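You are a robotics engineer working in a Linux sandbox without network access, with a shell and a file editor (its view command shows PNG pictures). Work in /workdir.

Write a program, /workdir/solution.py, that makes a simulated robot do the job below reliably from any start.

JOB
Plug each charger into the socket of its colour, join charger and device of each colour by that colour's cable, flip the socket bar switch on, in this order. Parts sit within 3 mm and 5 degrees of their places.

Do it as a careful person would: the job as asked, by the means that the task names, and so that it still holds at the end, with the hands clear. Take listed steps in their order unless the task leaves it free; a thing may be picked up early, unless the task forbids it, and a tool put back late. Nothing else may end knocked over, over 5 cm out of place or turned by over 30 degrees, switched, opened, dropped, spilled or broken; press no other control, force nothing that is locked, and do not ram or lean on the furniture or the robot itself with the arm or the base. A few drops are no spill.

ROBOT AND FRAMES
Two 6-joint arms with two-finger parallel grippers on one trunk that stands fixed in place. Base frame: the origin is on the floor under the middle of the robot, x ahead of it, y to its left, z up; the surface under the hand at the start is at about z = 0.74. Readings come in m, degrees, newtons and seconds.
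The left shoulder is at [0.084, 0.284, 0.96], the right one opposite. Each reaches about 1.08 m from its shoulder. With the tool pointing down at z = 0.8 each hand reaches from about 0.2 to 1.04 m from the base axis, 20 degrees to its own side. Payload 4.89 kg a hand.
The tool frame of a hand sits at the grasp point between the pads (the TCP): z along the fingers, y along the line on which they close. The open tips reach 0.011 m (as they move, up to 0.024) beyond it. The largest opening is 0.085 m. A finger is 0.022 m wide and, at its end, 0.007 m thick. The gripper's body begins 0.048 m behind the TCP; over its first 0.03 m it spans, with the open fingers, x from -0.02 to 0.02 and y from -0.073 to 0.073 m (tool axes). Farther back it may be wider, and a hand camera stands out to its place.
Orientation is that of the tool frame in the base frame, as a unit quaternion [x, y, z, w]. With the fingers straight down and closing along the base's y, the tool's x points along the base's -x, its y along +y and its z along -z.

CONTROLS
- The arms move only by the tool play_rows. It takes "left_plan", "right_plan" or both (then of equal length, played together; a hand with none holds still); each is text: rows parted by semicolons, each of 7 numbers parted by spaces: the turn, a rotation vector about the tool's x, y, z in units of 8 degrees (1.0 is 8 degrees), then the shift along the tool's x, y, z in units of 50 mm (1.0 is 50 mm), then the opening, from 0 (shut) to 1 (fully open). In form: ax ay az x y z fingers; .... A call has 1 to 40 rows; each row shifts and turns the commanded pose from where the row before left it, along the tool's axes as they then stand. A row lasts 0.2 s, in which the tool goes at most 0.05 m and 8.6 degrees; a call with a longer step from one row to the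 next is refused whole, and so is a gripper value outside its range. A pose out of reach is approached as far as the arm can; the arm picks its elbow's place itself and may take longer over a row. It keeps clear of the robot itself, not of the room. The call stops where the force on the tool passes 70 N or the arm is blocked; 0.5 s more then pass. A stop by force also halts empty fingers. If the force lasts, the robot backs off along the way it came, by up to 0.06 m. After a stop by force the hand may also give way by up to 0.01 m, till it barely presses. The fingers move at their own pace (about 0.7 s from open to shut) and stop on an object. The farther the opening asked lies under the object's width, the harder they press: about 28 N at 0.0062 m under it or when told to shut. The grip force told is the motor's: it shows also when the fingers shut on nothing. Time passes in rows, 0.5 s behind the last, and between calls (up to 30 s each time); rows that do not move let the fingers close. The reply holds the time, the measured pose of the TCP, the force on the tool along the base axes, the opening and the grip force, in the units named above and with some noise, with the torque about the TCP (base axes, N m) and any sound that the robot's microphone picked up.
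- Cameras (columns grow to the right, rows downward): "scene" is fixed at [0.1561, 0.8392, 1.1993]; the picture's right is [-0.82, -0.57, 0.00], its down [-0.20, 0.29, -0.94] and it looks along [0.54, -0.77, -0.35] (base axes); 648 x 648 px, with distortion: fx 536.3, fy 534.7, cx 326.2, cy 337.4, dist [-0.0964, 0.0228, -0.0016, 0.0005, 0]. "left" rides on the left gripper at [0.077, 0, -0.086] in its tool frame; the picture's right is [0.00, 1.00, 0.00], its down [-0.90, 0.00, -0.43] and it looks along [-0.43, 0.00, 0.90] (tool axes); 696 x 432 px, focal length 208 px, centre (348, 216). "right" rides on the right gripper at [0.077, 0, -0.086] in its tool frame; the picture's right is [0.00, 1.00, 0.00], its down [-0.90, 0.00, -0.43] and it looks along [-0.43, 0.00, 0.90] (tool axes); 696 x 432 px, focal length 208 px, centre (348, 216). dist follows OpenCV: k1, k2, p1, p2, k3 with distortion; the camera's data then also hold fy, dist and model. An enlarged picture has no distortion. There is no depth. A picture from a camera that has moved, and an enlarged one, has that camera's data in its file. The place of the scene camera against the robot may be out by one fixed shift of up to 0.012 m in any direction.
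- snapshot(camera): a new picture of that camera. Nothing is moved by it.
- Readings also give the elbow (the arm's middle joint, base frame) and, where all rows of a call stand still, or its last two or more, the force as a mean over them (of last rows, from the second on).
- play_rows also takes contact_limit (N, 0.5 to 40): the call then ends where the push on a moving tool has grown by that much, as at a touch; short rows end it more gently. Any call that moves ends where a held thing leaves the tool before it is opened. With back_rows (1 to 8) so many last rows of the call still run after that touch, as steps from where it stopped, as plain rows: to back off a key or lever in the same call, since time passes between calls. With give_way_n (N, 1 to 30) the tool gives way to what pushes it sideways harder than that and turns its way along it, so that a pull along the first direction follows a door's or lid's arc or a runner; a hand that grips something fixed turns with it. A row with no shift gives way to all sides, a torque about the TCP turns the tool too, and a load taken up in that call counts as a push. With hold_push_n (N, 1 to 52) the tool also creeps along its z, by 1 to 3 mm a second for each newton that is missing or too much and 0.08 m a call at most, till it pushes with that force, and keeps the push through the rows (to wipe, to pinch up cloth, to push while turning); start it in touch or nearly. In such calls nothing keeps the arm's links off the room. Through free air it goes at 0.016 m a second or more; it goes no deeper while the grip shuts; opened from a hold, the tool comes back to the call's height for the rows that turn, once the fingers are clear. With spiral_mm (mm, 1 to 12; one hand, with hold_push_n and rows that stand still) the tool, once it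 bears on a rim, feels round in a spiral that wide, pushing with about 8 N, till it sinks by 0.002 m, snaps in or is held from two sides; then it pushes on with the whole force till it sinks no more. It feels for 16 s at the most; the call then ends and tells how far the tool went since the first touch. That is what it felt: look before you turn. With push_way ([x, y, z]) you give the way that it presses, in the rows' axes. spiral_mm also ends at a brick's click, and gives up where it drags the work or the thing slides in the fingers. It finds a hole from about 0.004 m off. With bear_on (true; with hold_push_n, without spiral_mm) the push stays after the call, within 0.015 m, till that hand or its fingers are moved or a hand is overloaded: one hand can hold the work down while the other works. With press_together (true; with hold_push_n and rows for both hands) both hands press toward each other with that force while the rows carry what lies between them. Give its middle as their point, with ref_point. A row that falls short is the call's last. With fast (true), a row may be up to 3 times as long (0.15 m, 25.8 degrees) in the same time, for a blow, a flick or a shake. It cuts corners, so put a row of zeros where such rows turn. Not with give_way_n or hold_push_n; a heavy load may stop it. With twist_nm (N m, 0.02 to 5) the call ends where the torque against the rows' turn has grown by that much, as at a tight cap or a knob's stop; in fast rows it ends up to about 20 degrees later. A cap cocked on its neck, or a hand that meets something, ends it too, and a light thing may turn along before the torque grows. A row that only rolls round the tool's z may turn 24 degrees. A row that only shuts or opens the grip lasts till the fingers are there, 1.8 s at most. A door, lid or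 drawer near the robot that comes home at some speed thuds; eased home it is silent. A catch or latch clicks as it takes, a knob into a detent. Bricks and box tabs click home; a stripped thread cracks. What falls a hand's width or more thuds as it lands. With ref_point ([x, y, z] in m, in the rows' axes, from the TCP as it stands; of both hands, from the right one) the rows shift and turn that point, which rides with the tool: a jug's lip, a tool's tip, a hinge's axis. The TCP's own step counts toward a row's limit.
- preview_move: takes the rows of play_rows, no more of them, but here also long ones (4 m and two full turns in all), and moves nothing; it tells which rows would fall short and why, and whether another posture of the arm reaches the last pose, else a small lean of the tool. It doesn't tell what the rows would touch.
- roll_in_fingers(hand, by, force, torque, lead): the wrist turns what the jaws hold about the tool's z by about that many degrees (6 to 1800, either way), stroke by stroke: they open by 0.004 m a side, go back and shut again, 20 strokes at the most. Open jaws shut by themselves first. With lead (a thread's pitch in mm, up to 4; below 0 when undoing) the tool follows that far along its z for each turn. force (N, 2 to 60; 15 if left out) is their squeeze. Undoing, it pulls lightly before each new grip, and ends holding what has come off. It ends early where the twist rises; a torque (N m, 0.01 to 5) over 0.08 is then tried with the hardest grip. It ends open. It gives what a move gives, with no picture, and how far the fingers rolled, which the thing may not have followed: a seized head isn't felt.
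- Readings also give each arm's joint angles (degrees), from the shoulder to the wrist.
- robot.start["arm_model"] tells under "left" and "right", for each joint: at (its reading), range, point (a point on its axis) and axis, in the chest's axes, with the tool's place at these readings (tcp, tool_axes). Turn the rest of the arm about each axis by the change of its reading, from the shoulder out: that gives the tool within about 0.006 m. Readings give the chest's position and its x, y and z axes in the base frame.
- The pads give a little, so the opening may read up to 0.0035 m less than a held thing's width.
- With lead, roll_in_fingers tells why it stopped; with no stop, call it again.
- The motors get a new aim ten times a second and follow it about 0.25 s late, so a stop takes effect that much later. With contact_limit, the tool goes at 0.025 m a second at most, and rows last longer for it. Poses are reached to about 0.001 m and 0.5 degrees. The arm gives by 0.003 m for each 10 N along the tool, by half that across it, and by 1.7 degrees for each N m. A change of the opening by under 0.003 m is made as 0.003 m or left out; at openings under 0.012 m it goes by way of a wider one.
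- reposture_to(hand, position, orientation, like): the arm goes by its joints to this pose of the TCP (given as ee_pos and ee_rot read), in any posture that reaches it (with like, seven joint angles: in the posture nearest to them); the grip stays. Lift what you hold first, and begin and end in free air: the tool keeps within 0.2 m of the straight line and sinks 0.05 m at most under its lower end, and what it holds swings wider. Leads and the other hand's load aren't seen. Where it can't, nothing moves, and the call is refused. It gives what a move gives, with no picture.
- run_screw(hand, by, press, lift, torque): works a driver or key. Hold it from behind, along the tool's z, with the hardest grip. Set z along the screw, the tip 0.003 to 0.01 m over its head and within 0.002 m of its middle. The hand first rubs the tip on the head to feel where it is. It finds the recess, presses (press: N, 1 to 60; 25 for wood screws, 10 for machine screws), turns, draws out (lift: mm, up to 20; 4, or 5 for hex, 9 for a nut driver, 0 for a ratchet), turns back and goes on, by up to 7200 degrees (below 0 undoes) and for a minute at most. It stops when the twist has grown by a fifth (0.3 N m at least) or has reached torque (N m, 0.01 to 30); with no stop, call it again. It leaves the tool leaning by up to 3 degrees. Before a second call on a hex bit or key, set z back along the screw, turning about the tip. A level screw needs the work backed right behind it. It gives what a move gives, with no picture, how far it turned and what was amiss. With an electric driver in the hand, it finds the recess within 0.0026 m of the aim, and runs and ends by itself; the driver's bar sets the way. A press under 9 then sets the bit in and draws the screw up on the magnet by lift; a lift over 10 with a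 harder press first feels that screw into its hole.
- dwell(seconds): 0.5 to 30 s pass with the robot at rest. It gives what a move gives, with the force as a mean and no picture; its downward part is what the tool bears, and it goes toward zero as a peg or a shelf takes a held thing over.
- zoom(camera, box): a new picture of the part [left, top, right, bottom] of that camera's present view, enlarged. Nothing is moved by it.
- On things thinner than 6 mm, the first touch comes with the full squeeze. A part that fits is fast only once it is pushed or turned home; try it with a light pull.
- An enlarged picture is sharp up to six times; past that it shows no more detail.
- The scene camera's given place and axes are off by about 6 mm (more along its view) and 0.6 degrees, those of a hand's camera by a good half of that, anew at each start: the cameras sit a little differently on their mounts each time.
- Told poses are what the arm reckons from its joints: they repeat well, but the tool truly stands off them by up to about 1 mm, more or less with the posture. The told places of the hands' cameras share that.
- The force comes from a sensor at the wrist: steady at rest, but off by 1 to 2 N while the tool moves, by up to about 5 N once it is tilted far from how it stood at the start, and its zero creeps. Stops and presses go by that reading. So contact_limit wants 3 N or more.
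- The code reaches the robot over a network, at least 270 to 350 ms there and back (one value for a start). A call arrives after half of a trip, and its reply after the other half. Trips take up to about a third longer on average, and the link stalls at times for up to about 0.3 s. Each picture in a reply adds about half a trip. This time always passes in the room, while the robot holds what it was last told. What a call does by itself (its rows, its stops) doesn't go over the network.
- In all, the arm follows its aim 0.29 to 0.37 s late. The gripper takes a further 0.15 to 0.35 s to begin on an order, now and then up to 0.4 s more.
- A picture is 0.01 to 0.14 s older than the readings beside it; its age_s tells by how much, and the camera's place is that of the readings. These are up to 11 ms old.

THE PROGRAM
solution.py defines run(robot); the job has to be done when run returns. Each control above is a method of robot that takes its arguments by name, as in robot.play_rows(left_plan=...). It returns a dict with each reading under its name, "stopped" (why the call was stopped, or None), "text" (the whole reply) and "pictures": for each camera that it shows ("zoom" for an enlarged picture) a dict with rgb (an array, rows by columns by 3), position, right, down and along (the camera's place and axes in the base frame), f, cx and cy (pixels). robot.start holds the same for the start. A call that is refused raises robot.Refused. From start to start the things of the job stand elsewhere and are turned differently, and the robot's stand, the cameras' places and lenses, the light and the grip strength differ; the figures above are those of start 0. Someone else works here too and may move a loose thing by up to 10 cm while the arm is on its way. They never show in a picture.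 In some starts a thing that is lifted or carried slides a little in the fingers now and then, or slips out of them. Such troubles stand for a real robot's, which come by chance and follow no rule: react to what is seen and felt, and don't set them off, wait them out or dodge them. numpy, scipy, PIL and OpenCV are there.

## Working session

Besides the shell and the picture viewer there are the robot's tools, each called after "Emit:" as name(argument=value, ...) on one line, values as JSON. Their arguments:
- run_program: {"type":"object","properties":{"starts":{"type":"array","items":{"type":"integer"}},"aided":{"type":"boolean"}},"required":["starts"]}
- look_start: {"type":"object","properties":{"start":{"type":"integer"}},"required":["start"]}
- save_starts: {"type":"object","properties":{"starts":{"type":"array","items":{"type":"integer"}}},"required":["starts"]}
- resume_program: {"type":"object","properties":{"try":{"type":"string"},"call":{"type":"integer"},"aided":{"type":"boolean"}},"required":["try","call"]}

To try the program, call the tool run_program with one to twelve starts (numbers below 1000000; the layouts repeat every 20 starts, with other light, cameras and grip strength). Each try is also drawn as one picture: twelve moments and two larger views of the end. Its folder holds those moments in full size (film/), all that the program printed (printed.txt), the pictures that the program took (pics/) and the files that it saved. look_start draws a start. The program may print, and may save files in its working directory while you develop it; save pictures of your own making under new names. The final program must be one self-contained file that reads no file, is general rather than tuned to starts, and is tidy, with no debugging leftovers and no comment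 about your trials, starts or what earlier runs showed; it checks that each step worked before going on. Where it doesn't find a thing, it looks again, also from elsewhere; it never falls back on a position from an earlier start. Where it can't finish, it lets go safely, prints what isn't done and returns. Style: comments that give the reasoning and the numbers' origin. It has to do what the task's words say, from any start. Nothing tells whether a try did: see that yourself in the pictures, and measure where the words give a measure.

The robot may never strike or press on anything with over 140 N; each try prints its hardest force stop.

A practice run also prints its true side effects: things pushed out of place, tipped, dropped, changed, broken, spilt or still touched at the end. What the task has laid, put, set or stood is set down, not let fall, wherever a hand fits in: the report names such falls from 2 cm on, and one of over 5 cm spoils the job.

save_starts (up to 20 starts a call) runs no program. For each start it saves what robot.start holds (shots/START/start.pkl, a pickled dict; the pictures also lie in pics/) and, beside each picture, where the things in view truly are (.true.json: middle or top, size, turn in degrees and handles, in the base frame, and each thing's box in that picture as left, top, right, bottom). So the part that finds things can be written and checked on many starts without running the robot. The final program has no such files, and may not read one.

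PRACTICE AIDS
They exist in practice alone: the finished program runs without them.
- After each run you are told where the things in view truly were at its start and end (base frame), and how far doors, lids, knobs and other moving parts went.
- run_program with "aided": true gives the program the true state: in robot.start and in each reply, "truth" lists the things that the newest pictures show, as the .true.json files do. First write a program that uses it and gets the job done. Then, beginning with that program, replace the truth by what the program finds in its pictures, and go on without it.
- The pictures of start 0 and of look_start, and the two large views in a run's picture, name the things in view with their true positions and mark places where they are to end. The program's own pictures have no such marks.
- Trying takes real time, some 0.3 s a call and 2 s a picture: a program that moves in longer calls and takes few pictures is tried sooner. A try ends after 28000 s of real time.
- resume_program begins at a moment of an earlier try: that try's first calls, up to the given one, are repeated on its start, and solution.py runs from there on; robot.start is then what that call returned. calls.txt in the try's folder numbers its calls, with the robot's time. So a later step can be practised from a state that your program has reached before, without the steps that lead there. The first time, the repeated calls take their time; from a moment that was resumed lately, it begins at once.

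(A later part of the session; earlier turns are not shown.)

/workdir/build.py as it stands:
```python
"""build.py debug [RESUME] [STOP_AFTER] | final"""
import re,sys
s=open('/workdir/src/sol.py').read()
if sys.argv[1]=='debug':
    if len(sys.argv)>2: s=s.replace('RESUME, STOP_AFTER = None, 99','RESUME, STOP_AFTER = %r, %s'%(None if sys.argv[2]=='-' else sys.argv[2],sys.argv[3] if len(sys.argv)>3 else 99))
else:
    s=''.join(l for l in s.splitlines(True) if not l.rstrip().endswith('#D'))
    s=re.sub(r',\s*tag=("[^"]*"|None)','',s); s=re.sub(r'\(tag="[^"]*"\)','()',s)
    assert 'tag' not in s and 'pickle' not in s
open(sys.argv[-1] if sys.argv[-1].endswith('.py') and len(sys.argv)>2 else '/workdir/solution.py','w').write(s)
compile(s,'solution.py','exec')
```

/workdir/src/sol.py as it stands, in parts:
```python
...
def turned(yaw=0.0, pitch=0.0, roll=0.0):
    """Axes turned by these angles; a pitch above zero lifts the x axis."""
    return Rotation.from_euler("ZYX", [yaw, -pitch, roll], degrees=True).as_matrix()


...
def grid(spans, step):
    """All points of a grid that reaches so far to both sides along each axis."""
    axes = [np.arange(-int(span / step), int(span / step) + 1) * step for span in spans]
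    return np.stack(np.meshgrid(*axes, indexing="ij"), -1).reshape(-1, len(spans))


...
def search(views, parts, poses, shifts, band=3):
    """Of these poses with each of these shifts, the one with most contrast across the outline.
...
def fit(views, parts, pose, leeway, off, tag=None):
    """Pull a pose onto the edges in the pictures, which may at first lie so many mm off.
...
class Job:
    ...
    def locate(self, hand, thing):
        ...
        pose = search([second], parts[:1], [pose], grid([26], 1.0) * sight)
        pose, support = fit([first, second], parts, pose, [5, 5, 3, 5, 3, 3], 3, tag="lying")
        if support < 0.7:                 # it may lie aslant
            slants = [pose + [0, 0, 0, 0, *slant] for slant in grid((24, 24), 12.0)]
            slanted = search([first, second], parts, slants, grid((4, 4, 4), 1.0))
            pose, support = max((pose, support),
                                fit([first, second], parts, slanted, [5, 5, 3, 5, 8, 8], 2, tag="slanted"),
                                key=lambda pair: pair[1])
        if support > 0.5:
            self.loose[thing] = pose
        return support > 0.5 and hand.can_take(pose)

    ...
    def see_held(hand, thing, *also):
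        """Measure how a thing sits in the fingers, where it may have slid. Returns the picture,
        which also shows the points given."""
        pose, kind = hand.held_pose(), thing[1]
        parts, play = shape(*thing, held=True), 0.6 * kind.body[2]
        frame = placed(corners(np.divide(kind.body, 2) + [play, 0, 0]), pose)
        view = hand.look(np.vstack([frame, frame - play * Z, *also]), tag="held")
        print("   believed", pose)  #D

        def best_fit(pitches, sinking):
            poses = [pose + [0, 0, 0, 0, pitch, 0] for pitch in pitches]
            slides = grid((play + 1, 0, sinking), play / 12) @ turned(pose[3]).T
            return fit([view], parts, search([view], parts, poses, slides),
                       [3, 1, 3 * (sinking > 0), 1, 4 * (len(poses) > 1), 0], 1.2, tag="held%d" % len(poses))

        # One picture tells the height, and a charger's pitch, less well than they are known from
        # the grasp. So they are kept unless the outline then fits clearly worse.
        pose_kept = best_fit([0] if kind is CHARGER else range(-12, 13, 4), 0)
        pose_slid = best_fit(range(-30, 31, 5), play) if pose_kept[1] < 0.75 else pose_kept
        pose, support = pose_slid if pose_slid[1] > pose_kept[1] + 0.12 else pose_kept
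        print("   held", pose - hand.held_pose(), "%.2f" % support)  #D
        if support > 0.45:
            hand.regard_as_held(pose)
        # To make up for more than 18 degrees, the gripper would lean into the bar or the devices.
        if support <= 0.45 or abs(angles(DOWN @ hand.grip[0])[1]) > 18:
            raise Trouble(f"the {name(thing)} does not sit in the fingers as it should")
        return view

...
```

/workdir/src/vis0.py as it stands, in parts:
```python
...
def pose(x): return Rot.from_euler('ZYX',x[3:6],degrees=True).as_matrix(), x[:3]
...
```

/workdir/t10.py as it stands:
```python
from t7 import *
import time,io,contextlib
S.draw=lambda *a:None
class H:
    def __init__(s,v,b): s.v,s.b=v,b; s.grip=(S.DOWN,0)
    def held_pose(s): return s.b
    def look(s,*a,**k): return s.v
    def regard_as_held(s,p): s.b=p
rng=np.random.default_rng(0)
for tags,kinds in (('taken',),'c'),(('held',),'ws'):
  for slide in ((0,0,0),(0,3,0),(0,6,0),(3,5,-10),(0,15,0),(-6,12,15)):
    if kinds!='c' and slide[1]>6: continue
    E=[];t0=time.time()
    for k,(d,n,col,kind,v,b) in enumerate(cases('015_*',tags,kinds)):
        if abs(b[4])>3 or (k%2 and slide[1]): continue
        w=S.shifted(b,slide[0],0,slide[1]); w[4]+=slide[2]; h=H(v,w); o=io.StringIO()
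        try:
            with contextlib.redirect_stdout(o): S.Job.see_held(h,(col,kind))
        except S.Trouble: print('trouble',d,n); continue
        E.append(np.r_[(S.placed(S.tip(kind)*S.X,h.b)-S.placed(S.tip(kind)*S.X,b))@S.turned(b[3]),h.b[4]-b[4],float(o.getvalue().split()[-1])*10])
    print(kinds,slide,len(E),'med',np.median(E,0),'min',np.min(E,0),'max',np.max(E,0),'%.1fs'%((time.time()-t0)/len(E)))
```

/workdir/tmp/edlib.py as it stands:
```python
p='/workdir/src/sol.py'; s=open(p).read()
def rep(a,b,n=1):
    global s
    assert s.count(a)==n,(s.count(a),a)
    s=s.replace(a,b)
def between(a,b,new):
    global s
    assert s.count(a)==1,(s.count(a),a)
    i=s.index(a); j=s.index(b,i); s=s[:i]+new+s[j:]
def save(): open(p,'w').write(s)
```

```bash
cd /workdir && cat > tmp/ed3.py <<'E'
from edlib import *
between('        def best_fit(pitches','        print("   held"','''        def best_fit(reach, tilt):
            poses = [pose + [0, 0, 0, 0, *pitch, 0] for pitch in grid([tilt], 4.0)]
            slides = grid((play + 1, 0, reach), play / 12) @ turned(pose[3]).T
            return fit([view], parts, search([view], parts, poses, slides, band=7),
                       [3, 1, 3, 1, 4, 0], 2, tag="held")

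        found, support = best_fit(0, 0)
        if support < 0.72:
            found, support = max((found, support), best_fit(play, 32), key=lambda pair: pair[1])
        # One picture tells the height only to a mm or two; short of a slide, the grasp knows better.
        if abs(found[2] - pose[2]) < 3:
            found[:3] += (found[:3] - view.eye) * (pose[2] - found[2]) / (found[2] - view.eye[2])
''')
rep('print("   held", pose - hand.held_pose(), "%.2f" % support)','print("   held", found - pose, "%.2f" % support)')
rep('''        if support > 0.45:
            hand.regard_as_held(pose)''','''        if support > 0.5:
            hand.regard_as_held(found)''')
rep('support <= 0.45 or','support <= 0.5 or')
save()
E
cd tmp && python3 ed3.py && cd .. && sed -i "s/except S.Trouble: print('trouble',d,n); continue/except S.Trouble: print(' T',d[5:],n,end=''); continue/; s/    print(kinds,slide,len(E)/    if E: print('\\\\n',kinds,slide,len(E)/" t10.py && python3 t10.py
```

```text
 c (0, 0, 0) 26 med [-0.4  0.  -0.3 -0.4  9.7] min [-0.9 -1.1 -1.3 -1.6  8.6] max [0.3 0.9 0.7 0.9 9.9] 0.1s

 c (0, 3, 0) 12 med [ 0.   0.  -0.7 -0.3  9.6] min [-2.1 -1.  -2.3 -1.6  9.3] max [0.5 0.9 2.8 0.9 9.9] 0.1s
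 T tart5 55
 c (0, 6, 0) 11 med [ 0.1  0.  -0.6 -0.3  9.6] min [-0.2 -1.  -2.3 -1.8  9.3] max [ 0.4  0.9 -0.   0.8  9.9] 0.2s

 c (3, 5, -10) 12 med [ 0.1  0.  -0.8 -0.4  9.6] min [-0.2 -1.  -2.3 -1.7  9.3] max [ 0.5  0.9 -0.1  0.8  9.9] 0.1s
 T tart0 27 T tart10 32 T tart10 40 T tart12 31 T tart12 40 T tart12 49 T tart17 32 T tart17 42 T tart4 27 T tart4 40 T tart5 43 T tart5 55 T tart0 27 T tart10 32 T tart10 40 T tart12 40 T tart12 49 T tart17 42 T tart5 43 T tart5 55
 c (-6, 12, 15) 4 med [-0.   0.1 -0.9 -0.1  9.3] min [-1.7 -0.  -2.2 -1.6  5.4] max [0.3 0.8 7.5 7.3 9.9] 1.2s

 ws (0, 0, 0) 25 med [-0.2  0.1  0.3  0.9  8. ] min [-1.3 -0.9 -0.8 -2.6  7.1] max [0.4 1.4 1.2 3.2 8.4] 0.1s

 ws (0, 3, 0) 13 med [0.2 0.2 0.5 0.9 8. ] min [-3.6 -0.8 -1.5 -2.6  7.2] max [1.2 1.3 3.3 3.1 8.4] 0.2s

 ws (0, 6, 0) 13 med [0.1 0.2 0.3 0.8 7.9] min [-1.6 -0.8 -1.4 -2.7  7.2] max [1.2 1.3 2.2 3.1 8.4] 0.2s

 ws (3, 5, -10) 13 med [0.3 0.2 0.4 0.5 7.8] min [-3.4 -0.8 -1.4 -5.9  6.1] max [1.2 1.2 8.7 3.1 8.3] 0.2s
```

```bash
cd /workdir && cat > tmp/ed4.py <<'E'
from edlib import *
between('        def best_fit(reach','        # One picture tells the height only','''        def best_fit(sinks, pitches):
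            poses = [pose + [0, 0, -sink, 0, pitch, 0] for sink in sinks for pitch in pitches]
            slides = grid((play + 1, 0, 0), play / 16) @ turned(pose[3]).T
            return fit([view], parts, search([view], parts, poses, slides, band=6),
                       [3, 1, 3, 1, 4, 0], 2, tag="held")

        found, support = best_fit([0], [0])
        if support < 0.72:
            slid = best_fit(np.linspace(0, 1.2 * play, 9), range(-30, 31, 5))
            found, support = slid if slid[1] > support else (found, support)
''')
save()
E
cd tmp && python3 ed4.py && cd .. && python3 t10.py && python3 build.py debug && python3 mock.py 100 -50 | tail -3 | cut -c1-100
```

```text
 c (0, 0, 0) 26 med [-0.4  0.  -0.3 -0.4  9.7] min [-0.9 -1.1 -1.3 -1.6  8.6] max [0.3 0.9 0.7 0.9 9.9] 0.1s

 c (0, 3, 0) 12 med [ 0.   0.  -0.7 -0.3  9.6] min [-2.1 -1.  -2.3 -1.6  9.3] max [0.5 0.9 2.8 0.9 9.9] 0.1s

 c (0, 6, 0) 12 med [ 0.1  0.  -0.7 -0.3  9.6] min [-0.2 -1.  -2.3 -1.6  9.2] max [ 0.5  0.9 -0.   0.8  9.9] 0.2s

 c (3, 5, -10) 12 med [ 0.1  0.  -0.8 -0.4  9.6] min [-0.2 -1.  -2.3 -1.7  9.3] max [ 0.5  0.9 -0.1  0.8  9.9] 0.1s

 c (0, 15, 0) 12 med [ 0.1  0.  -0.7 -0.3  9.6] min [-0.2 -1.  -2.3 -1.6  9.1] max [ 0.5  0.9 -0.   0.9  9.9] 0.9s

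 c (-6, 12, 15) 12 med [ 0.1  0.  -0.6 -0.2  9.7] min [-0.2 -1.  -2.2 -1.6  9.1] max [ 0.5  0.8 -0.   0.9 10. ] 0.7s

 ws (0, 0, 0) 25 med [-0.2  0.1  0.3  0.9  8. ] min [-1.3 -0.9 -0.8 -2.6  7.1] max [0.4 1.4 1.2 3.2 8.5] 0.2s

 ws (0, 3, 0) 13 med [0.2 0.2 0.5 0.9 8. ] min [-3.6 -0.8 -1.5 -2.6  7.1] max [1.2 1.3 3.3 3.1 8.4] 0.2s

 ws (0, 6, 0) 13 med [0.3 0.2 0.3 0.5 7.9] min [-1.6 -0.8 -1.4 -5.6  6.2] max [1.2 1.2 8.7 3.1 8.4] 0.2s

 ws (3, 5, -10) 13 med [0.3 0.2 0.3 0.6 7.9] min [-3.4 -0.8 -1.4 -5.9  6.1] max [1.2 1.2 8.7 3.1 8.3] 0.5s
END True 12 613.4 {} 
....................................................................................................
269
```

Emit:
run_program(starts=[1,2,3,5,8,9,14,18])

```text
start 1: the program ran to its end; ended at 913 s after 380 calls; force stops 0; side effects: none; picture: runs/016_start1/film.png
truly, at the start (base frame, m): red charger middle [0.669, 0.333, 0.775], turned 171.0 degrees; green charger middle [0.657, 0.254, 0.775], turned 171.0 degrees; yellow charger middle [0.575, 0.348, 0.775], turned 171.0 degrees; purple charger middle [0.563, 0.269, 0.775], turned 171.0 degrees; red cable middle [0.634, -0.02, 0.746]; red wide plug middle [0.614, 0.144, 0.748], turned 91.0 degrees; red small plug middle [0.654, 0.143, 0.748], turned 88.0 degrees; green cable middle [0.55, -0.02, 0.746]; green wide plug middle [0.53, 0.144, 0.748], turned 91.0 degrees; green small plug middle [0.57, 0.143, 0.748], turned 87.0 degrees; yellow cable middle [0.634, -0.39, 0.746]; yellow wide plug middle [0.614, -0.226, 0.748], turned 91.0 degrees; yellow small plug middle [0.654, -0.227, 0.748], turned 89.0 degrees; purple cable middle [0.55, -0.39, 0.746]; purple wide plug middle [0.53, -0.226, 0.748], turned 91.0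 degrees; purple small plug middle [0.57, -0.227, 0.748], turned 89.0 degrees
truly, at the end (base frame, m): red charger middle [0.795, 0.412, 0.781], turned -11.0 degrees; green charger middle [0.795, 0.26, 0.781], turned 24.0 degrees; yellow charger middle [0.795, 0.184, 0.781], turned 5.0 degrees; purple charger middle [0.795, 0.336, 0.782], turned -64.0 degrees; red cable middle [0.613, 0.234, 0.764]; red wide plug middle [0.748, 0.412, 0.781], turned 20.0 degrees; red small plug middle [0.706, 0.057, 0.775], turned -64.0 degrees; green cable middle [0.617, 0.104, 0.765]; green wide plug middle [0.748, 0.26, 0.781], turned 39.0 degrees; green small plug middle [0.7, -0.133, 0.775], turned 31.0 degrees; yellow cable middle [0.603, -0.04, 0.766]; yellow wide plug middle [0.748, 0.184, 0.78], turned -1.0 degrees; yellow small plug middle [0.695, -0.226, 0.782], turned 33.0 degrees; purple cable middle [0.591, 0.149, 0.765]; purple wide plug middle [0.748, 0.336, 0.782], turned -118.0 degrees; purple small plug middle [0.704, -0.038, 0.785], turned 45.0 degrees
_n': 28} ['heard: snap']
   tip p [ 9.2 -0.8 -0.5] 23 True [ 0.2 -1.3  0.4]
   missed left [744.9 184.5 860. ] [-1.1  0.8  1.5]
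   missed left [ 350.  340. 1010.] [ 0.6  1.1 -1.7]
   inspect red small plug 1.00
   inspect purple small plug 1.00
   inspect green small plug 1.00
   inspect yellow small plug 1.00
   inspect red charger 0.93
   inspect green charger 0.93
   inspect yellow charger 1.00
   inspect purple charger 0.86
   inspect green wide plug 1.00
   inspect red wide plug 1.00
   inspect purple wide plug 1.00
   inspect yellow wide plug 1.00
   fit 97 rocker [838.5 299.1 823.7  -0.1   4.8   0. ] 0.95
   l t 902.9 [853.4 299.1 848. ] [ 0.1 20.  -0. ] F [ 0.5 -0.1  1.3] o 0.0 {'contact_limit': 10} ['heard: click', "stopped in row 19 (left hand): the force on the tool changed by as much as was asked; the commanded pose now lies on the row's line, as far along as the tool got"]
   fit 99 rocker [839.  299.  823.4   0.   -6.2   0. ] 0.89
END True 12 912.6 {'green charger': 1} 
............................................................................................................................................................................................................................................................................................................................................................................................................................................................................................................................................................................................................................................................................................................................................................................................................................................................................................................................................................................................................................................................................................................................................................................................................................................................................................................................................................................................................................................................................................................................................................

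start 2: the program ran to its end; ended at 1356 s after 668 calls; force stops 1, the hardest at 70 N; side effects: none; picture: runs/016_start2/film.png
truly, at the start (base frame, m): red charger middle [0.752, 0.306, 0.775], turned -179.0 degrees; green charger middle [0.754, 0.226, 0.775], turned -179.0 degrees; yellow charger middle [0.657, 0.303, 0.775], turned -179.0 degrees; purple charger middle [0.659, 0.223, 0.775], turned -179.0 degrees; red cable middle [0.684, -0.07, 0.746]; red wide plug middle [0.664, 0.094, 0.748], turned 91.0 degrees; red small plug middle [0.704, 0.093, 0.748], turned 88.0 degrees; green cable middle [0.6, -0.07, 0.746]; green wide plug middle [0.58, 0.094, 0.748], turned 91.0 degrees; green small plug middle [0.62, 0.093, 0.748], turned 87.0 degrees; yellow cable middle [0.684, -0.44, 0.746]; yellow wide plug middle [0.664, -0.276, 0.748], turned 91.0 degrees; yellow small plug middle [0.704, -0.277, 0.748], turned 89.0 degrees; purple cable middle [0.6, -0.44, 0.746]; purple wide plug middle [0.58, -0.276, 0.748], turned 91.0 degrees; purple small plug middle [0.62, -0.277, 0.748], turned 89.0 degrees
truly, at the end (base frame, m): red charger middle [0.844, 0.361, 0.782], turned -105.0 degrees; green charger middle [0.845, 0.21, 0.781], turned 0.0 degrees; yellow charger middle [0.844, 0.133, 0.782], turned -86.0 degrees; purple charger middle [0.845, 0.286, 0.781], turned 6.0 degrees; red cable middle [0.601, 0.119, 0.757]; red wide plug middle [0.672, 0.118, 0.751], turned -6.0 degrees; red small plug middle [0.784, 0.113, 0.776], turned -109.0 degrees; green cable middle [0.647, 0.081, 0.753]; green wide plug middle [0.798, 0.21, 0.779], turned 4.0 degrees; green small plug middle [0.619, 0.108, 0.748], turned 51.0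 degrees; yellow cable middle [0.561, -0.2, 0.751]; yellow wide plug middle [0.707, -0.19, 0.749], turned -153.0 degrees; yellow small plug middle [0.715, -0.271, 0.749], turned 149.0 degrees; purple cable middle [0.64, 0.105, 0.764]; purple wide plug middle [0.798, 0.286, 0.78], turned -7.0 degrees; purple small plug middle [0.746, -0.085, 0.785], turned -12.0 degrees
 [ 642.8 -164.4 1079.7] [-0.1 14.7 -0.2] F [ 1.1 -0.5  1.6] o 85.3 {} ['stops so far: 1, the hardest at 70 N']
   trouble: the board with the devices is not to be seen
   r t 1348.5 [ 712.8 -274.9 1079.4] [-0.1 14.9  0.1] F [1.  0.  1.8] o 85.3 {} ['stops so far: 1, the hardest at 70 N']
   trouble: the board with the devices is not to be seen
   r t 1351.7 [ 513.   -74.4 1080. ] [-0.1 14.9  0. ] F [ 1.6 -0.6  1.2] o 85.3 {} ['stops so far: 1, the hardest at 70 N']
   trouble: the board with the devices is not to be seen
   trouble: the board with the devices is not to be seen
Stopped: the board with the devices is not to be seen. Not done: red wide plug, yellow wide plug, red small plug, yellow small plug, green small plug, switch.
   r t 1355.4 [ 350.1 -339.2 1010.4] [ 0.  -0.  -0.1] F [ 1.5 -0.2  0.8] o 85.3 {} ['stops so far: 1, the hardest at 70 N']
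END False 7 1355.4 {'red small plug': 6, 'green small plug': 6, 'yellow small plug': 7, 'red wide plug': 6, 'yellow wide plug': 6} 
............................................................................................................................................................................................................................................................................................................................................................................................................................................................................................................................................................................................................................................................................................................................................................................................................................................................................................................................................................................................................................................................................................................................................................................................................................................................................................................................................................................................................................................................................................................................................................

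start 3: the program ran to its end; ended at 1550 s after 612 calls; force stops 1, the hardest at 70 N; side effects: none; picture: runs/016_start3/film.png
truly, at the start (base frame, m): red charger middle [0.664, 0.311, 0.775], turned -179.0 degrees; green charger middle [0.666, 0.231, 0.775], turned -179.0 degrees; yellow charger middle [0.569, 0.31, 0.775], turned -179.0 degrees; purple charger middle [0.571, 0.23, 0.775], turned -179.0 degrees; red cable middle [0.634, -0.07, 0.746]; red wide plug middle [0.614, 0.094, 0.748], turned 91.0 degrees; red small plug middle [0.654, 0.093, 0.748], turned 88.0 degrees; green cable middle [0.55, -0.07, 0.746]; green wide plug middle [0.53, 0.094, 0.748], turned 91.0 degrees; green small plug middle [0.57, 0.093, 0.748], turned 87.0 degrees; yellow cable middle [0.634, -0.44, 0.746]; yellow wide plug middle [0.614, -0.276, 0.748], turned 91.0 degrees; yellow small plug middle [0.654, -0.277, 0.748], turned 89.0 degrees; purple cable middle [0.55, -0.44, 0.746]; purple wide plug middle [0.53, -0.276, 0.748], turned 91.0 degrees; purple small plug middle [0.57, -0.277, 0.748], turned 89.0 degrees
truly, at the end (base frame, m): red charger middle [0.795, 0.362, 0.781], turned 65.0 degrees; green charger middle [0.794, 0.211, 0.782], turned -69.0 degrees; yellow charger middle [0.795, 0.134, 0.781], turned -17.0 degrees; purple charger middle [0.795, 0.286, 0.781], turned -42.0 degrees; red cable middle [0.59, 0.204, 0.763]; red wide plug middle [0.748, 0.362, 0.781], turned 70.0 degrees; red small plug middle [0.699, 0.01, 0.775], turned -58.0 degrees; green cable middle [0.591, -0.004, 0.772]; green wide plug middle [0.528, 0.186, 0.761], turned -128.0 degrees; green small plug middle [0.696, -0.179, 0.775], turned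 -3.0 degrees; yellow cable middle [0.599, -0.08, 0.761]; yellow wide plug middle [0.748, 0.134, 0.78], turned -10.0 degrees; yellow small plug middle [0.694, -0.273, 0.782], turned 51.0 degrees; purple cable middle [0.598, 0.089, 0.766]; purple wide plug middle [0.748, 0.286, 0.78], turned -9.0 degrees; purple small plug middle [0.698, -0.085, 0.785], turned 35.0 degrees
green wide plug does not go in
   carry [724.7 210.8 532.1 185.3] 799.5
   l t 1539.0 [529.1 190.2 817.4] [119.4 -16.   -0. ] F [ 0.5 -0.5 -0.6] o 16.0 {} ['stops so far: 1, the hardest at 70 N']
   l t 1542.1 [529.1 189.2 788.7] [119.8 -15.8  -0. ] F [ 0.2 -0.7  0.7] o 16.0 {'contact_limit': 5} ['stops so far: 1, the hardest at 70 N', "stopped in row 11 (left hand): the force on the tool changed by as much as was asked; the commanded pose now lies on the row's line, as far along as the tool got"]
   l t 1543.5 [529.1 189.2 788.7] [119.8 -15.9  -0.1] F [ 0.1 -0.6  0. ] o 24.0 {} ['stops so far: 1, the hardest at 70 N']
   l t 1545.0 [529.3 189.7 859.6] [119.8 -15.9  -0.1] F [ 0.4 -0.7 -1.1] o 23.7 {} ['stops so far: 1, the hardest at 70 N']
Stopped: the green wide plug does not go in. Not done: green wide plug, switch.
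   l t 1550.0 [ 351.   340.3 1010.2] [ 0.2 -0.2 -0.3] F [ 0.  -0.6 -0.6] o 23.7 {} ['stops so far: 1, the hardest at 70 N']
END False 11 1550.0 {'green wide plug': 7} 
............................................................................................................................................................................................................................................................................................................................................................................................................................................................................................................................................................................................................................................................................................................................................................................................................................................................................................................................................................................................................................................................................................................................................................................................................................................................................................................................................................................................................................................................................................................................................................

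start 5: the program ran to its end; ended at 816 s after 370 calls; force stops 0; side effects: none; picture: runs/016_start5/film.png
truly, at the start (base frame, m): red charger middle [0.607, 0.35, 0.775], turned -180.0 degrees; green charger middle [0.607, 0.27, 0.775], turned -180.0 degrees; yellow charger middle [0.512, 0.35, 0.775], turned -180.0 degrees; purple charger middle [0.512, 0.27, 0.775], turned 180.0 degrees; red cable middle [0.584, -0.02, 0.746]; red wide plug middle [0.564, 0.144, 0.748], turned 91.0 degrees; red small plug middle [0.604, 0.143, 0.748], turned 88.0 degrees; green cable middle [0.5, -0.02, 0.746]; green wide plug middle [0.48, 0.144, 0.748], turned 91.0 degrees; green small plug middle [0.52, 0.143, 0.748], turned 87.0 degrees; yellow cable middle [0.584, -0.39, 0.746]; yellow wide plug middle [0.564, -0.226, 0.748], turned 91.0 degrees; yellow small plug middle [0.604, -0.227, 0.748], turned 89.0 degrees; purple cable middle [0.5, -0.39, 0.746]; purple wide plug middle [0.48, -0.226, 0.748], turned 91.0 degrees; purple small plug middle [0.52, -0.227, 0.748], turned 89.0 degrees
truly, at the end (base frame, m): red charger middle [0.744, 0.412, 0.78], turned -1.0 degrees; green charger middle [0.745, 0.26, 0.781], turned 0.0 degrees; yellow charger middle [0.745, 0.184, 0.782], turned 87.0 degrees; purple charger middle [0.745, 0.336, 0.781], turned -17.0 degrees; red cable middle [0.562, 0.232, 0.763]; red wide plug middle [0.698, 0.412, 0.778], turned 3.0 degrees; red small plug middle [0.654, 0.054, 0.775], turned 7.0 degrees; green cable middle [0.569, 0.102, 0.765]; green wide plug middle [0.698, 0.26, 0.78], turned -1.0 degrees; green small plug middle [0.649, -0.137, 0.775], turned 73.0 degrees; yellow cable middle [0.552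, -0.036, 0.764]; yellow wide plug middle [0.699, 0.184, 0.782], turned -19.0 degrees; yellow small plug middle [0.646, -0.23, 0.782], turned -10.0 degrees; purple cable middle [0.541, 0.146, 0.765]; purple wide plug middle [0.698, 0.336, 0.78], turned -18.0 degrees; purple small plug middle [0.651, -0.042, 0.785], turned -22.0 degrees
-2.6 -0.1] F [-21.3   0.9   4.2] o 15.8 {'hold_push_n': 28} ['heard: snap']
   tip p [10.7 -0.3 -1.2] 21 True [ 0.1 -1.5  0.1]
   missed left [ 350.  340. 1010.] [-0.5  1.9 -4.6]
   inspect red small plug 1.00
   inspect purple small plug 1.00
   inspect green small plug 1.00
   inspect yellow small plug 1.00
   inspect green charger 0.91
   inspect red charger 0.94
   inspect yellow charger 1.00
   inspect purple charger 0.91
   inspect green wide plug 1.00
   inspect red wide plug 1.00
   inspect purple wide plug 1.00
   inspect yellow wide plug 1.00
   fit 96 rocker [788.  297.7 822.3  -0.    5.2   0. ] 0.88
   l t 807.0 [802.9 298.1 849.1] [ 0.1 20.3  0.1] F [ 0.9 -0.2  1.7] o 0.0 {'contact_limit': 10} ['heard: click', "stopped in row 18 (left hand): the force on the tool changed by as much as was asked; the commanded pose now lies on the row's line, as far along as the tool got"]
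   fit 98 rocker [788.6 297.9 821.7   0.   -6.4   0. ] 0.97
END True 12 816.2 {'purple charger': 1} 
............................................................................................................................................................................................................................................................................................................................................................................................................................................................................................................................................................................................................................................................................................................................................................................................................................................................................................................................................................................................................................................................................................................................................................................................................................................................................................................................................................................................................................................................................................................................................................

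start 8: the program ran to its end; ended at 1053 s after 457 calls; force stops 2, the hardest at 70 N; side effects: none; picture: runs/016_start8/film.png
truly, at the start (base frame, m): red charger middle [0.748, 0.347, 0.775], turned 177.0 degrees; green charger middle [0.743, 0.267, 0.775], turned 177.0 degrees; yellow charger middle [0.653, 0.353, 0.775], turned 177.0 degrees; purple charger middle [0.648, 0.273, 0.775], turned 177.0 degrees; red cable middle [0.684, -0.02, 0.746]; red wide plug middle [0.664, 0.144, 0.748], turned 91.0 degrees; red small plug middle [0.704, 0.143, 0.748], turned 88.0 degrees; green cable middle [0.6, -0.02, 0.746]; green wide plug middle [0.58, 0.144, 0.748], turned 91.0 degrees; green small plug middle [0.62, 0.143, 0.748], turned 87.0 degrees; yellow cable middle [0.684, -0.39, 0.746]; yellow wide plug middle [0.664, -0.226, 0.748], turned 91.0 degrees; yellow small plug middle [0.704, -0.227, 0.748], turned 89.0 degrees; purple cable middle [0.6, -0.39, 0.746]; purple wide plug middle [0.58, -0.226, 0.748], turned 91.0 degrees; purple small plug middle [0.62, -0.227, 0.748], turned 89.0 degrees
truly, at the end (base frame, m): red charger middle [0.845, 0.412, 0.781], turned -4.0 degrees; green charger middle [0.845, 0.26, 0.782], turned 81.0 degrees; yellow charger middle [0.845, 0.184, 0.781], turned -9.0 degrees; purple charger middle [0.845, 0.336, 0.782], turned -68.0 degrees; red cable middle [0.642, 0.253, 0.763]; red wide plug middle [0.798, 0.412, 0.781], turned 12.0 degrees; red small plug middle [0.742, 0.056, 0.775], turned 0.0 degrees; green cable middle [0.653, 0.088, 0.762]; green wide plug middle [0.798, 0.26, 0.782], turned 83.0 degrees; green small plug middle [0.742, -0.133, 0.775], turned 9.0 degrees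; yellow cable middle [0.651, -0.037, 0.766]; yellow wide plug middle [0.798, 0.184, 0.781], turned -17.0 degrees; yellow small plug middle [0.743, -0.227, 0.782], turned -32.0 degrees; purple cable middle [0.639, 0.142, 0.764]; purple wide plug middle [0.798, 0.336, 0.781], turned -41.0 degrees; purple small plug middle [0.745, -0.04, 0.785], turned -36.0 degrees
0.2] o 0.0 {} ['stops so far: 2, the hardest at 70 N']
   l t 1043.2 [904.1 297.6 848.6] [ 0.  19.7  0. ] F [0.6 0.1 1.6] o 0.0 {'contact_limit': 10} ['heard: click', 'stops so far: 2, the hardest at 70 N', "stopped in row 18 (left hand): the force on the tool changed by as much as was asked; the commanded pose now lies on the row's line, as far along as the tool got"]
   l t 1044.6 [903.1 297.  882.3] [-0.  20.   0.2] F [ 0.   0.  -0.4] o 0.0 {} ['stops so far: 2, the hardest at 70 N']
   l t 1046.2 [868.2 267.9 884.2] [-0.  10.2  0.1] F [ 0.3  0.4 -0.4] o 85.1 {} ['stops so far: 2, the hardest at 70 N']
   l t 1048.5 [869.2 326.8 884.3] [-0.  10.2  0.1] F [ 0.3 -0.4 -0.1] o 85.1 {} ['stops so far: 2, the hardest at 70 N']
   fit 115 rocker [889.3 297.4 822.3  -0.1  -6.7   0. ] 0.97
   l t 1053.0 [ 349.7  340.8 1009. ] [-0.1  0.2 -0.1] F [ 1.1  0.1 -0.5] o 85.1 {} ['stops so far: 2, the hardest at 70 N']
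END True 12 1053.0 {'red charger': 3, 'green charger': 2, 'purple charger': 3} 
............................................................................................................................................................................................................................................................................................................................................................................................................................................................................................................................................................................................................................................................................................................................................................................................................................................................................................................................................................................................................................................................................................................................................................................................................................................................................................................................................................................................................................................................................................................................................................

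start 9: the program ran to its end; ended at 863 s after 364 calls; force stops 1, the hardest at 70 N; side effects: none; picture: runs/016_start9/film.png
truly, at the start (base frame, m): red charger middle [0.737, 0.348, 0.775], turned 176.0 degrees; green charger middle [0.732, 0.269, 0.775], turned 176.0 degrees; yellow charger middle [0.642, 0.354, 0.775], turned 176.0 degrees; purple charger middle [0.637, 0.275, 0.775], turned 176.0 degrees; red cable middle [0.684, -0.02, 0.746]; red wide plug middle [0.664, 0.144, 0.748], turned 91.0 degrees; red small plug middle [0.704, 0.143, 0.748], turned 88.0 degrees; green cable middle [0.6, -0.02, 0.746]; green wide plug middle [0.58, 0.144, 0.748], turned 91.0 degrees; green small plug middle [0.62, 0.143, 0.748], turned 87.0 degrees; yellow cable middle [0.684, -0.39, 0.746]; yellow wide plug middle [0.664, -0.226, 0.748], turned 91.0 degrees; yellow small plug middle [0.704, -0.227, 0.748], turned 89.0 degrees; purple cable middle [0.6, -0.39, 0.746]; purple wide plug middle [0.58, -0.226, 0.748], turned 91.0 degrees; purple small plug middle [0.62, -0.227, 0.748], turned 89.0 degrees
truly, at the end (base frame, m): red charger middle [0.845, 0.412, 0.782], turned -79.0 degrees; green charger middle [0.845, 0.26, 0.781], turned -7.0 degrees; yellow charger middle [0.845, 0.184, 0.781], turned -8.0 degrees; purple charger middle [0.845, 0.336, 0.781], turned -62.0 degrees; red cable middle [0.643, 0.254, 0.763]; red wide plug middle [0.798, 0.412, 0.781], turned -66.0 degrees; red small plug middle [0.745, 0.057, 0.775], turned -51.0 degrees; green cable middle [0.654, 0.088, 0.762]; green wide plug middle [0.798, 0.26, 0.781], turned -18.0 degrees; green small plug middle [0.743, -0.133, 0.775], turned 16.0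 degrees; yellow cable middle [0.652, -0.035, 0.765]; yellow wide plug middle [0.798, 0.184, 0.78], turned -10.0 degrees; yellow small plug middle [0.746, -0.227, 0.782], turned -42.0 degrees; purple cable middle [0.639, 0.143, 0.764]; purple wide plug middle [0.798, 0.336, 0.781], turned -57.0 degrees; purple small plug middle [0.746, -0.039, 0.785], turned 35.0 degrees
l t 848.9 [904.5 297.6 880.2] [-0.  20.1  0.2] F [ 0.6 -0.4 -0.4] o 0.0 {} ['stops so far: 1, the hardest at 70 N']
   l t 853.6 [904.7 297.5 850.2] [-0.  20.   0.2] F [ 0.7 -0.8  1.1] o 0.0 {'contact_limit': 10} ['heard: click', 'stops so far: 1, the hardest at 70 N', "stopped in row 19 (left hand): the force on the tool changed by as much as was asked; the commanded pose now lies on the row's line, as far along as the tool got"]
   l t 854.9 [904.9 297.8 884. ] [ 0.3 19.8 -0.2] F [ 0.8 -0.6 -0.4] o 0.0 {} ['stops so far: 1, the hardest at 70 N']
   l t 856.4 [869.8 267.5 886.1] [ 0.2 10.1  0.1] F [-0.1 -0.4 -0.5] o 85.2 {} ['stops so far: 1, the hardest at 70 N']
   l t 858.4 [870.3 327.9 885.8] [ 0.2 10.2 -0. ] F [-0.4 -0.1 -0.5] o 85.2 {} ['stops so far: 1, the hardest at 70 N']
   fit 94 rocker [890.3 297.8 824.    0.2  -6.6   0. ] 0.97
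   l t 862.8 [ 350.8  339.8 1010.1] [ 0.1  0.2 -0. ] F [-0.6  0.6 -0.1] o 85.2 {} ['stops so far: 1, the hardest at 70 N']
END True 12 862.8 {} 
............................................................................................................................................................................................................................................................................................................................................................................................................................................................................................................................................................................................................................................................................................................................................................................................................................................................................................................................................................................................................................................................................................................................................................................................................................................................................................................................................................................................................................................................................................................................................................

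start 14: the program ran to its end; ended at 1096 s after 471 calls; force stops 1, the hardest at 70 N; side effects: none; picture: runs/016_start14/film.png
truly, at the start (base frame, m): red charger middle [0.776, 0.351, 0.775], turned 171.0 degrees; green charger middle [0.764, 0.272, 0.775], turned 171.0 degrees; yellow charger middle [0.682, 0.366, 0.775], turned 171.0 degrees; purple charger middle [0.67, 0.286, 0.775], turned 171.0 degrees; red cable middle [0.734, -0.02, 0.746]; red wide plug middle [0.714, 0.144, 0.748], turned 91.0 degrees; red small plug middle [0.754, 0.143, 0.748], turned 88.0 degrees; green cable middle [0.65, -0.02, 0.746]; green wide plug middle [0.63, 0.144, 0.748], turned 91.0 degrees; green small plug middle [0.67, 0.143, 0.748], turned 87.0 degrees; yellow cable middle [0.734, -0.39, 0.746]; yellow wide plug middle [0.714, -0.226, 0.748], turned 91.0 degrees; yellow small plug middle [0.754, -0.227, 0.748], turned 89.0 degrees; purple cable middle [0.65, -0.39, 0.746]; purple wide plug middle [0.63, -0.226, 0.748], turned 91.0 degrees; purple small plug middle [0.67, -0.227, 0.748], turned 89.0 degrees
truly, at the end (base frame, m): red charger middle [0.894, 0.412, 0.781], turned -10.0 degrees; green charger middle [0.894, 0.26, 0.781], turned -2.0 degrees; yellow charger middle [0.895, 0.184, 0.781], turned -18.0 degrees; purple charger middle [0.891, 0.336, 0.781], turned -25.0 degrees; red cable middle [0.69, 0.251, 0.762]; red wide plug middle [0.848, 0.413, 0.779], turned -11.0 degrees; red small plug middle [0.788, 0.055, 0.775], turned -4.0 degrees; green cable middle [0.706, 0.074, 0.759]; green wide plug middle [0.848, 0.261, 0.779], turned -5.0 degrees; green small plug middle [0.788, -0.134, 0.775], turned 23.0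 degrees; yellow cable middle [0.7, -0.016, 0.764]; yellow wide plug middle [0.848, 0.184, 0.78], turned -38.0 degrees; yellow small plug middle [0.798, -0.229, 0.782], turned 33.0 degrees; purple cable middle [0.615, -0.088, 0.756]; purple wide plug middle [0.635, -0.234, 0.752], turned 78.0 degrees; purple small plug middle [0.792, -0.041, 0.785], turned 4.0 degrees
 ['stops so far: 1, the hardest at 70 N']
   floor at -1.5963530800206627
   l t 1086.2 [ 629.6 -231.7  766.9] [-20.1  -0.1   0.1] F [ 0.2 -0.2  0.6] o 25.2 {} ['stops so far: 1, the hardest at 70 N']
   missed left [ 629.4 -231.6  769. ] [ 0.2 -0.1 -2.1]
   l t 1088.1 [ 629.4 -231.5  767.3] [-20.3   0.2  -0.1] F [0.2 0.  1.4] o 18.0 {} ['stops so far: 1, the hardest at 70 N']
   trouble: the fingers closed to 18.0 mm, not 16.1 mm
   l t 1089.8 [ 629.2 -231.8  766.9] [-20.3   0.4  -0.1] F [ 0.1 -0.7  2.1] o 26.4 {} ['stops so far: 1, the hardest at 70 N']
   l t 1091.6 [ 628.4 -231.   859.8] [-20.3   0.5  -0.1] F [-0.4 -0.4  0.4] o 26.4 {} ['stops so far: 1, the hardest at 70 N']
Stopped: the fingers closed to 18.0 mm, not 16.1 mm. Not done: purple wide plug, switch.
   l t 1096.2 [ 349.6  340.5 1007. ] [ 0.1 -0.2 -0.3] F [ 0.1 -0.3  0.2] o 26.4 {} ['stops so far: 1, the hardest at 70 N']
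   missed left [ 350.  340. 1010.] [-0.4  0.5 -3. ]
END False 11 1096.2 {'purple wide plug': 7} 
............................................................................................................................................................................................................................................................................................................................................................................................................................................................................................................................................................................................................................................................................................................................................................................................................................................................................................................................................................................................................................................................................................................................................................................................................................................................................................................................................................................................................................................................................................................................................................

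start 18: the program ran to its end; ended at 1497 s after 621 calls; force stops 1, the hardest at 70 N; side effects: none; picture: runs/016_start18/film.png
truly, at the start (base frame, m): red charger middle [0.829, 0.291, 0.775], turned 171.0 degrees; green charger middle [0.817, 0.212, 0.775], turned 171.0 degrees; yellow charger middle [0.735, 0.306, 0.775], turned 171.0 degrees; purple charger middle [0.723, 0.227, 0.775], turned 171.0 degrees; red cable middle [0.734, -0.07, 0.746]; red wide plug middle [0.714, 0.094, 0.748], turned 91.0 degrees; red small plug middle [0.754, 0.093, 0.748], turned 88.0 degrees; green cable middle [0.65, -0.07, 0.746]; green wide plug middle [0.63, 0.094, 0.748], turned 91.0 degrees; green small plug middle [0.67, 0.093, 0.748], turned 87.0 degrees; yellow cable middle [0.734, -0.44, 0.746]; yellow wide plug middle [0.714, -0.276, 0.748], turned 91.0 degrees; yellow small plug middle [0.754, -0.277, 0.748], turned 89.0 degrees; purple cable middle [0.65, -0.44, 0.746]; purple wide plug middle [0.63, -0.276, 0.748], turned 91.0 degrees; purple small plug middle [0.67, -0.277, 0.748], turned 89.0 degrees
truly, at the end (base frame, m): red charger middle [0.895, 0.362, 0.781], turned -59.0 degrees; green charger middle [0.895, 0.21, 0.782], turned -25.0 degrees; yellow charger middle [0.895, 0.134, 0.782], turned 57.0 degrees; purple charger middle [0.895, 0.286, 0.781], turned -59.0 degrees; red cable middle [0.694, 0.193, 0.761]; red wide plug middle [0.848, 0.362, 0.781], turned -58.0 degrees; red small plug middle [0.797, -0.005, 0.775], turned 5.0 degrees; green cable middle [0.713, 0.02, 0.761]; green wide plug middle [0.848, 0.211, 0.781], turned -21.0 degrees; green small plug middle [0.814, -0.193, 0.775], turned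 6.0 degrees; yellow cable middle [0.717, -0.076, 0.763]; yellow wide plug middle [0.848, 0.134, 0.781], turned -27.0 degrees; yellow small plug middle [0.825, -0.289, 0.783], turned 104.0 degrees; purple cable middle [0.7, 0.091, 0.763]; purple wide plug middle [0.848, 0.286, 0.781], turned -84.0 degrees; purple small plug middle [0.807, -0.099, 0.785], turned 10.0 degrees
'stops so far: 1, the hardest at 70 N']
   l t 1486.6 [953.3 247.7 850. ] [-0.3 20.1 -0.2] F [1.7 0.9 2.3] o 0.0 {'contact_limit': 10} ['heard: click', 'stops so far: 1, the hardest at 70 N', "stopped in row 19 (left hand): the force on the tool changed by as much as was asked; the commanded pose now lies on the row's line, as far along as the tool got"]
   l t 1488.0 [953.6 248.1 882.2] [-0.6 19.7  0.6] F [0.2 1.2 0.9] o 0.0 {} ['stops so far: 1, the hardest at 70 N']
   l t 1489.7 [918.  218.3 884.9] [-0.4 10.   0.1] F [0.5 0.8 0.7] o 85.1 {} ['stops so far: 1, the hardest at 70 N']
   l t 1491.8 [919.3 277.7 884.9] [-0.4 10.   0.1] F [0.6 0.6 0.6] o 85.1 {} ['stops so far: 1, the hardest at 70 N']
   fit 151 rocker [938.8 248.3 822.9  -0.   -6.9   0. ] 0.86
   l t 1496.9 [ 350.1  338.7 1009. ] [ 0.  -0.  -0.1] F [ 0.9  0.4 -0.1] o 85.1 {} ['stops so far: 1, the hardest at 70 N']
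END True 12 1496.9 {'red charger': 3, 'green charger': 3, 'purple charger': 2, 'yellow small plug': 3} 
............................................................................................................................................................................................................................................................................................................................................................................................................................................................................................................................................................................................................................................................................................................................................................................................................................................................................................................................................................................................................................................................................................................................................................................................................................................................................................................................................................................................................................................................................................................................................................
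```

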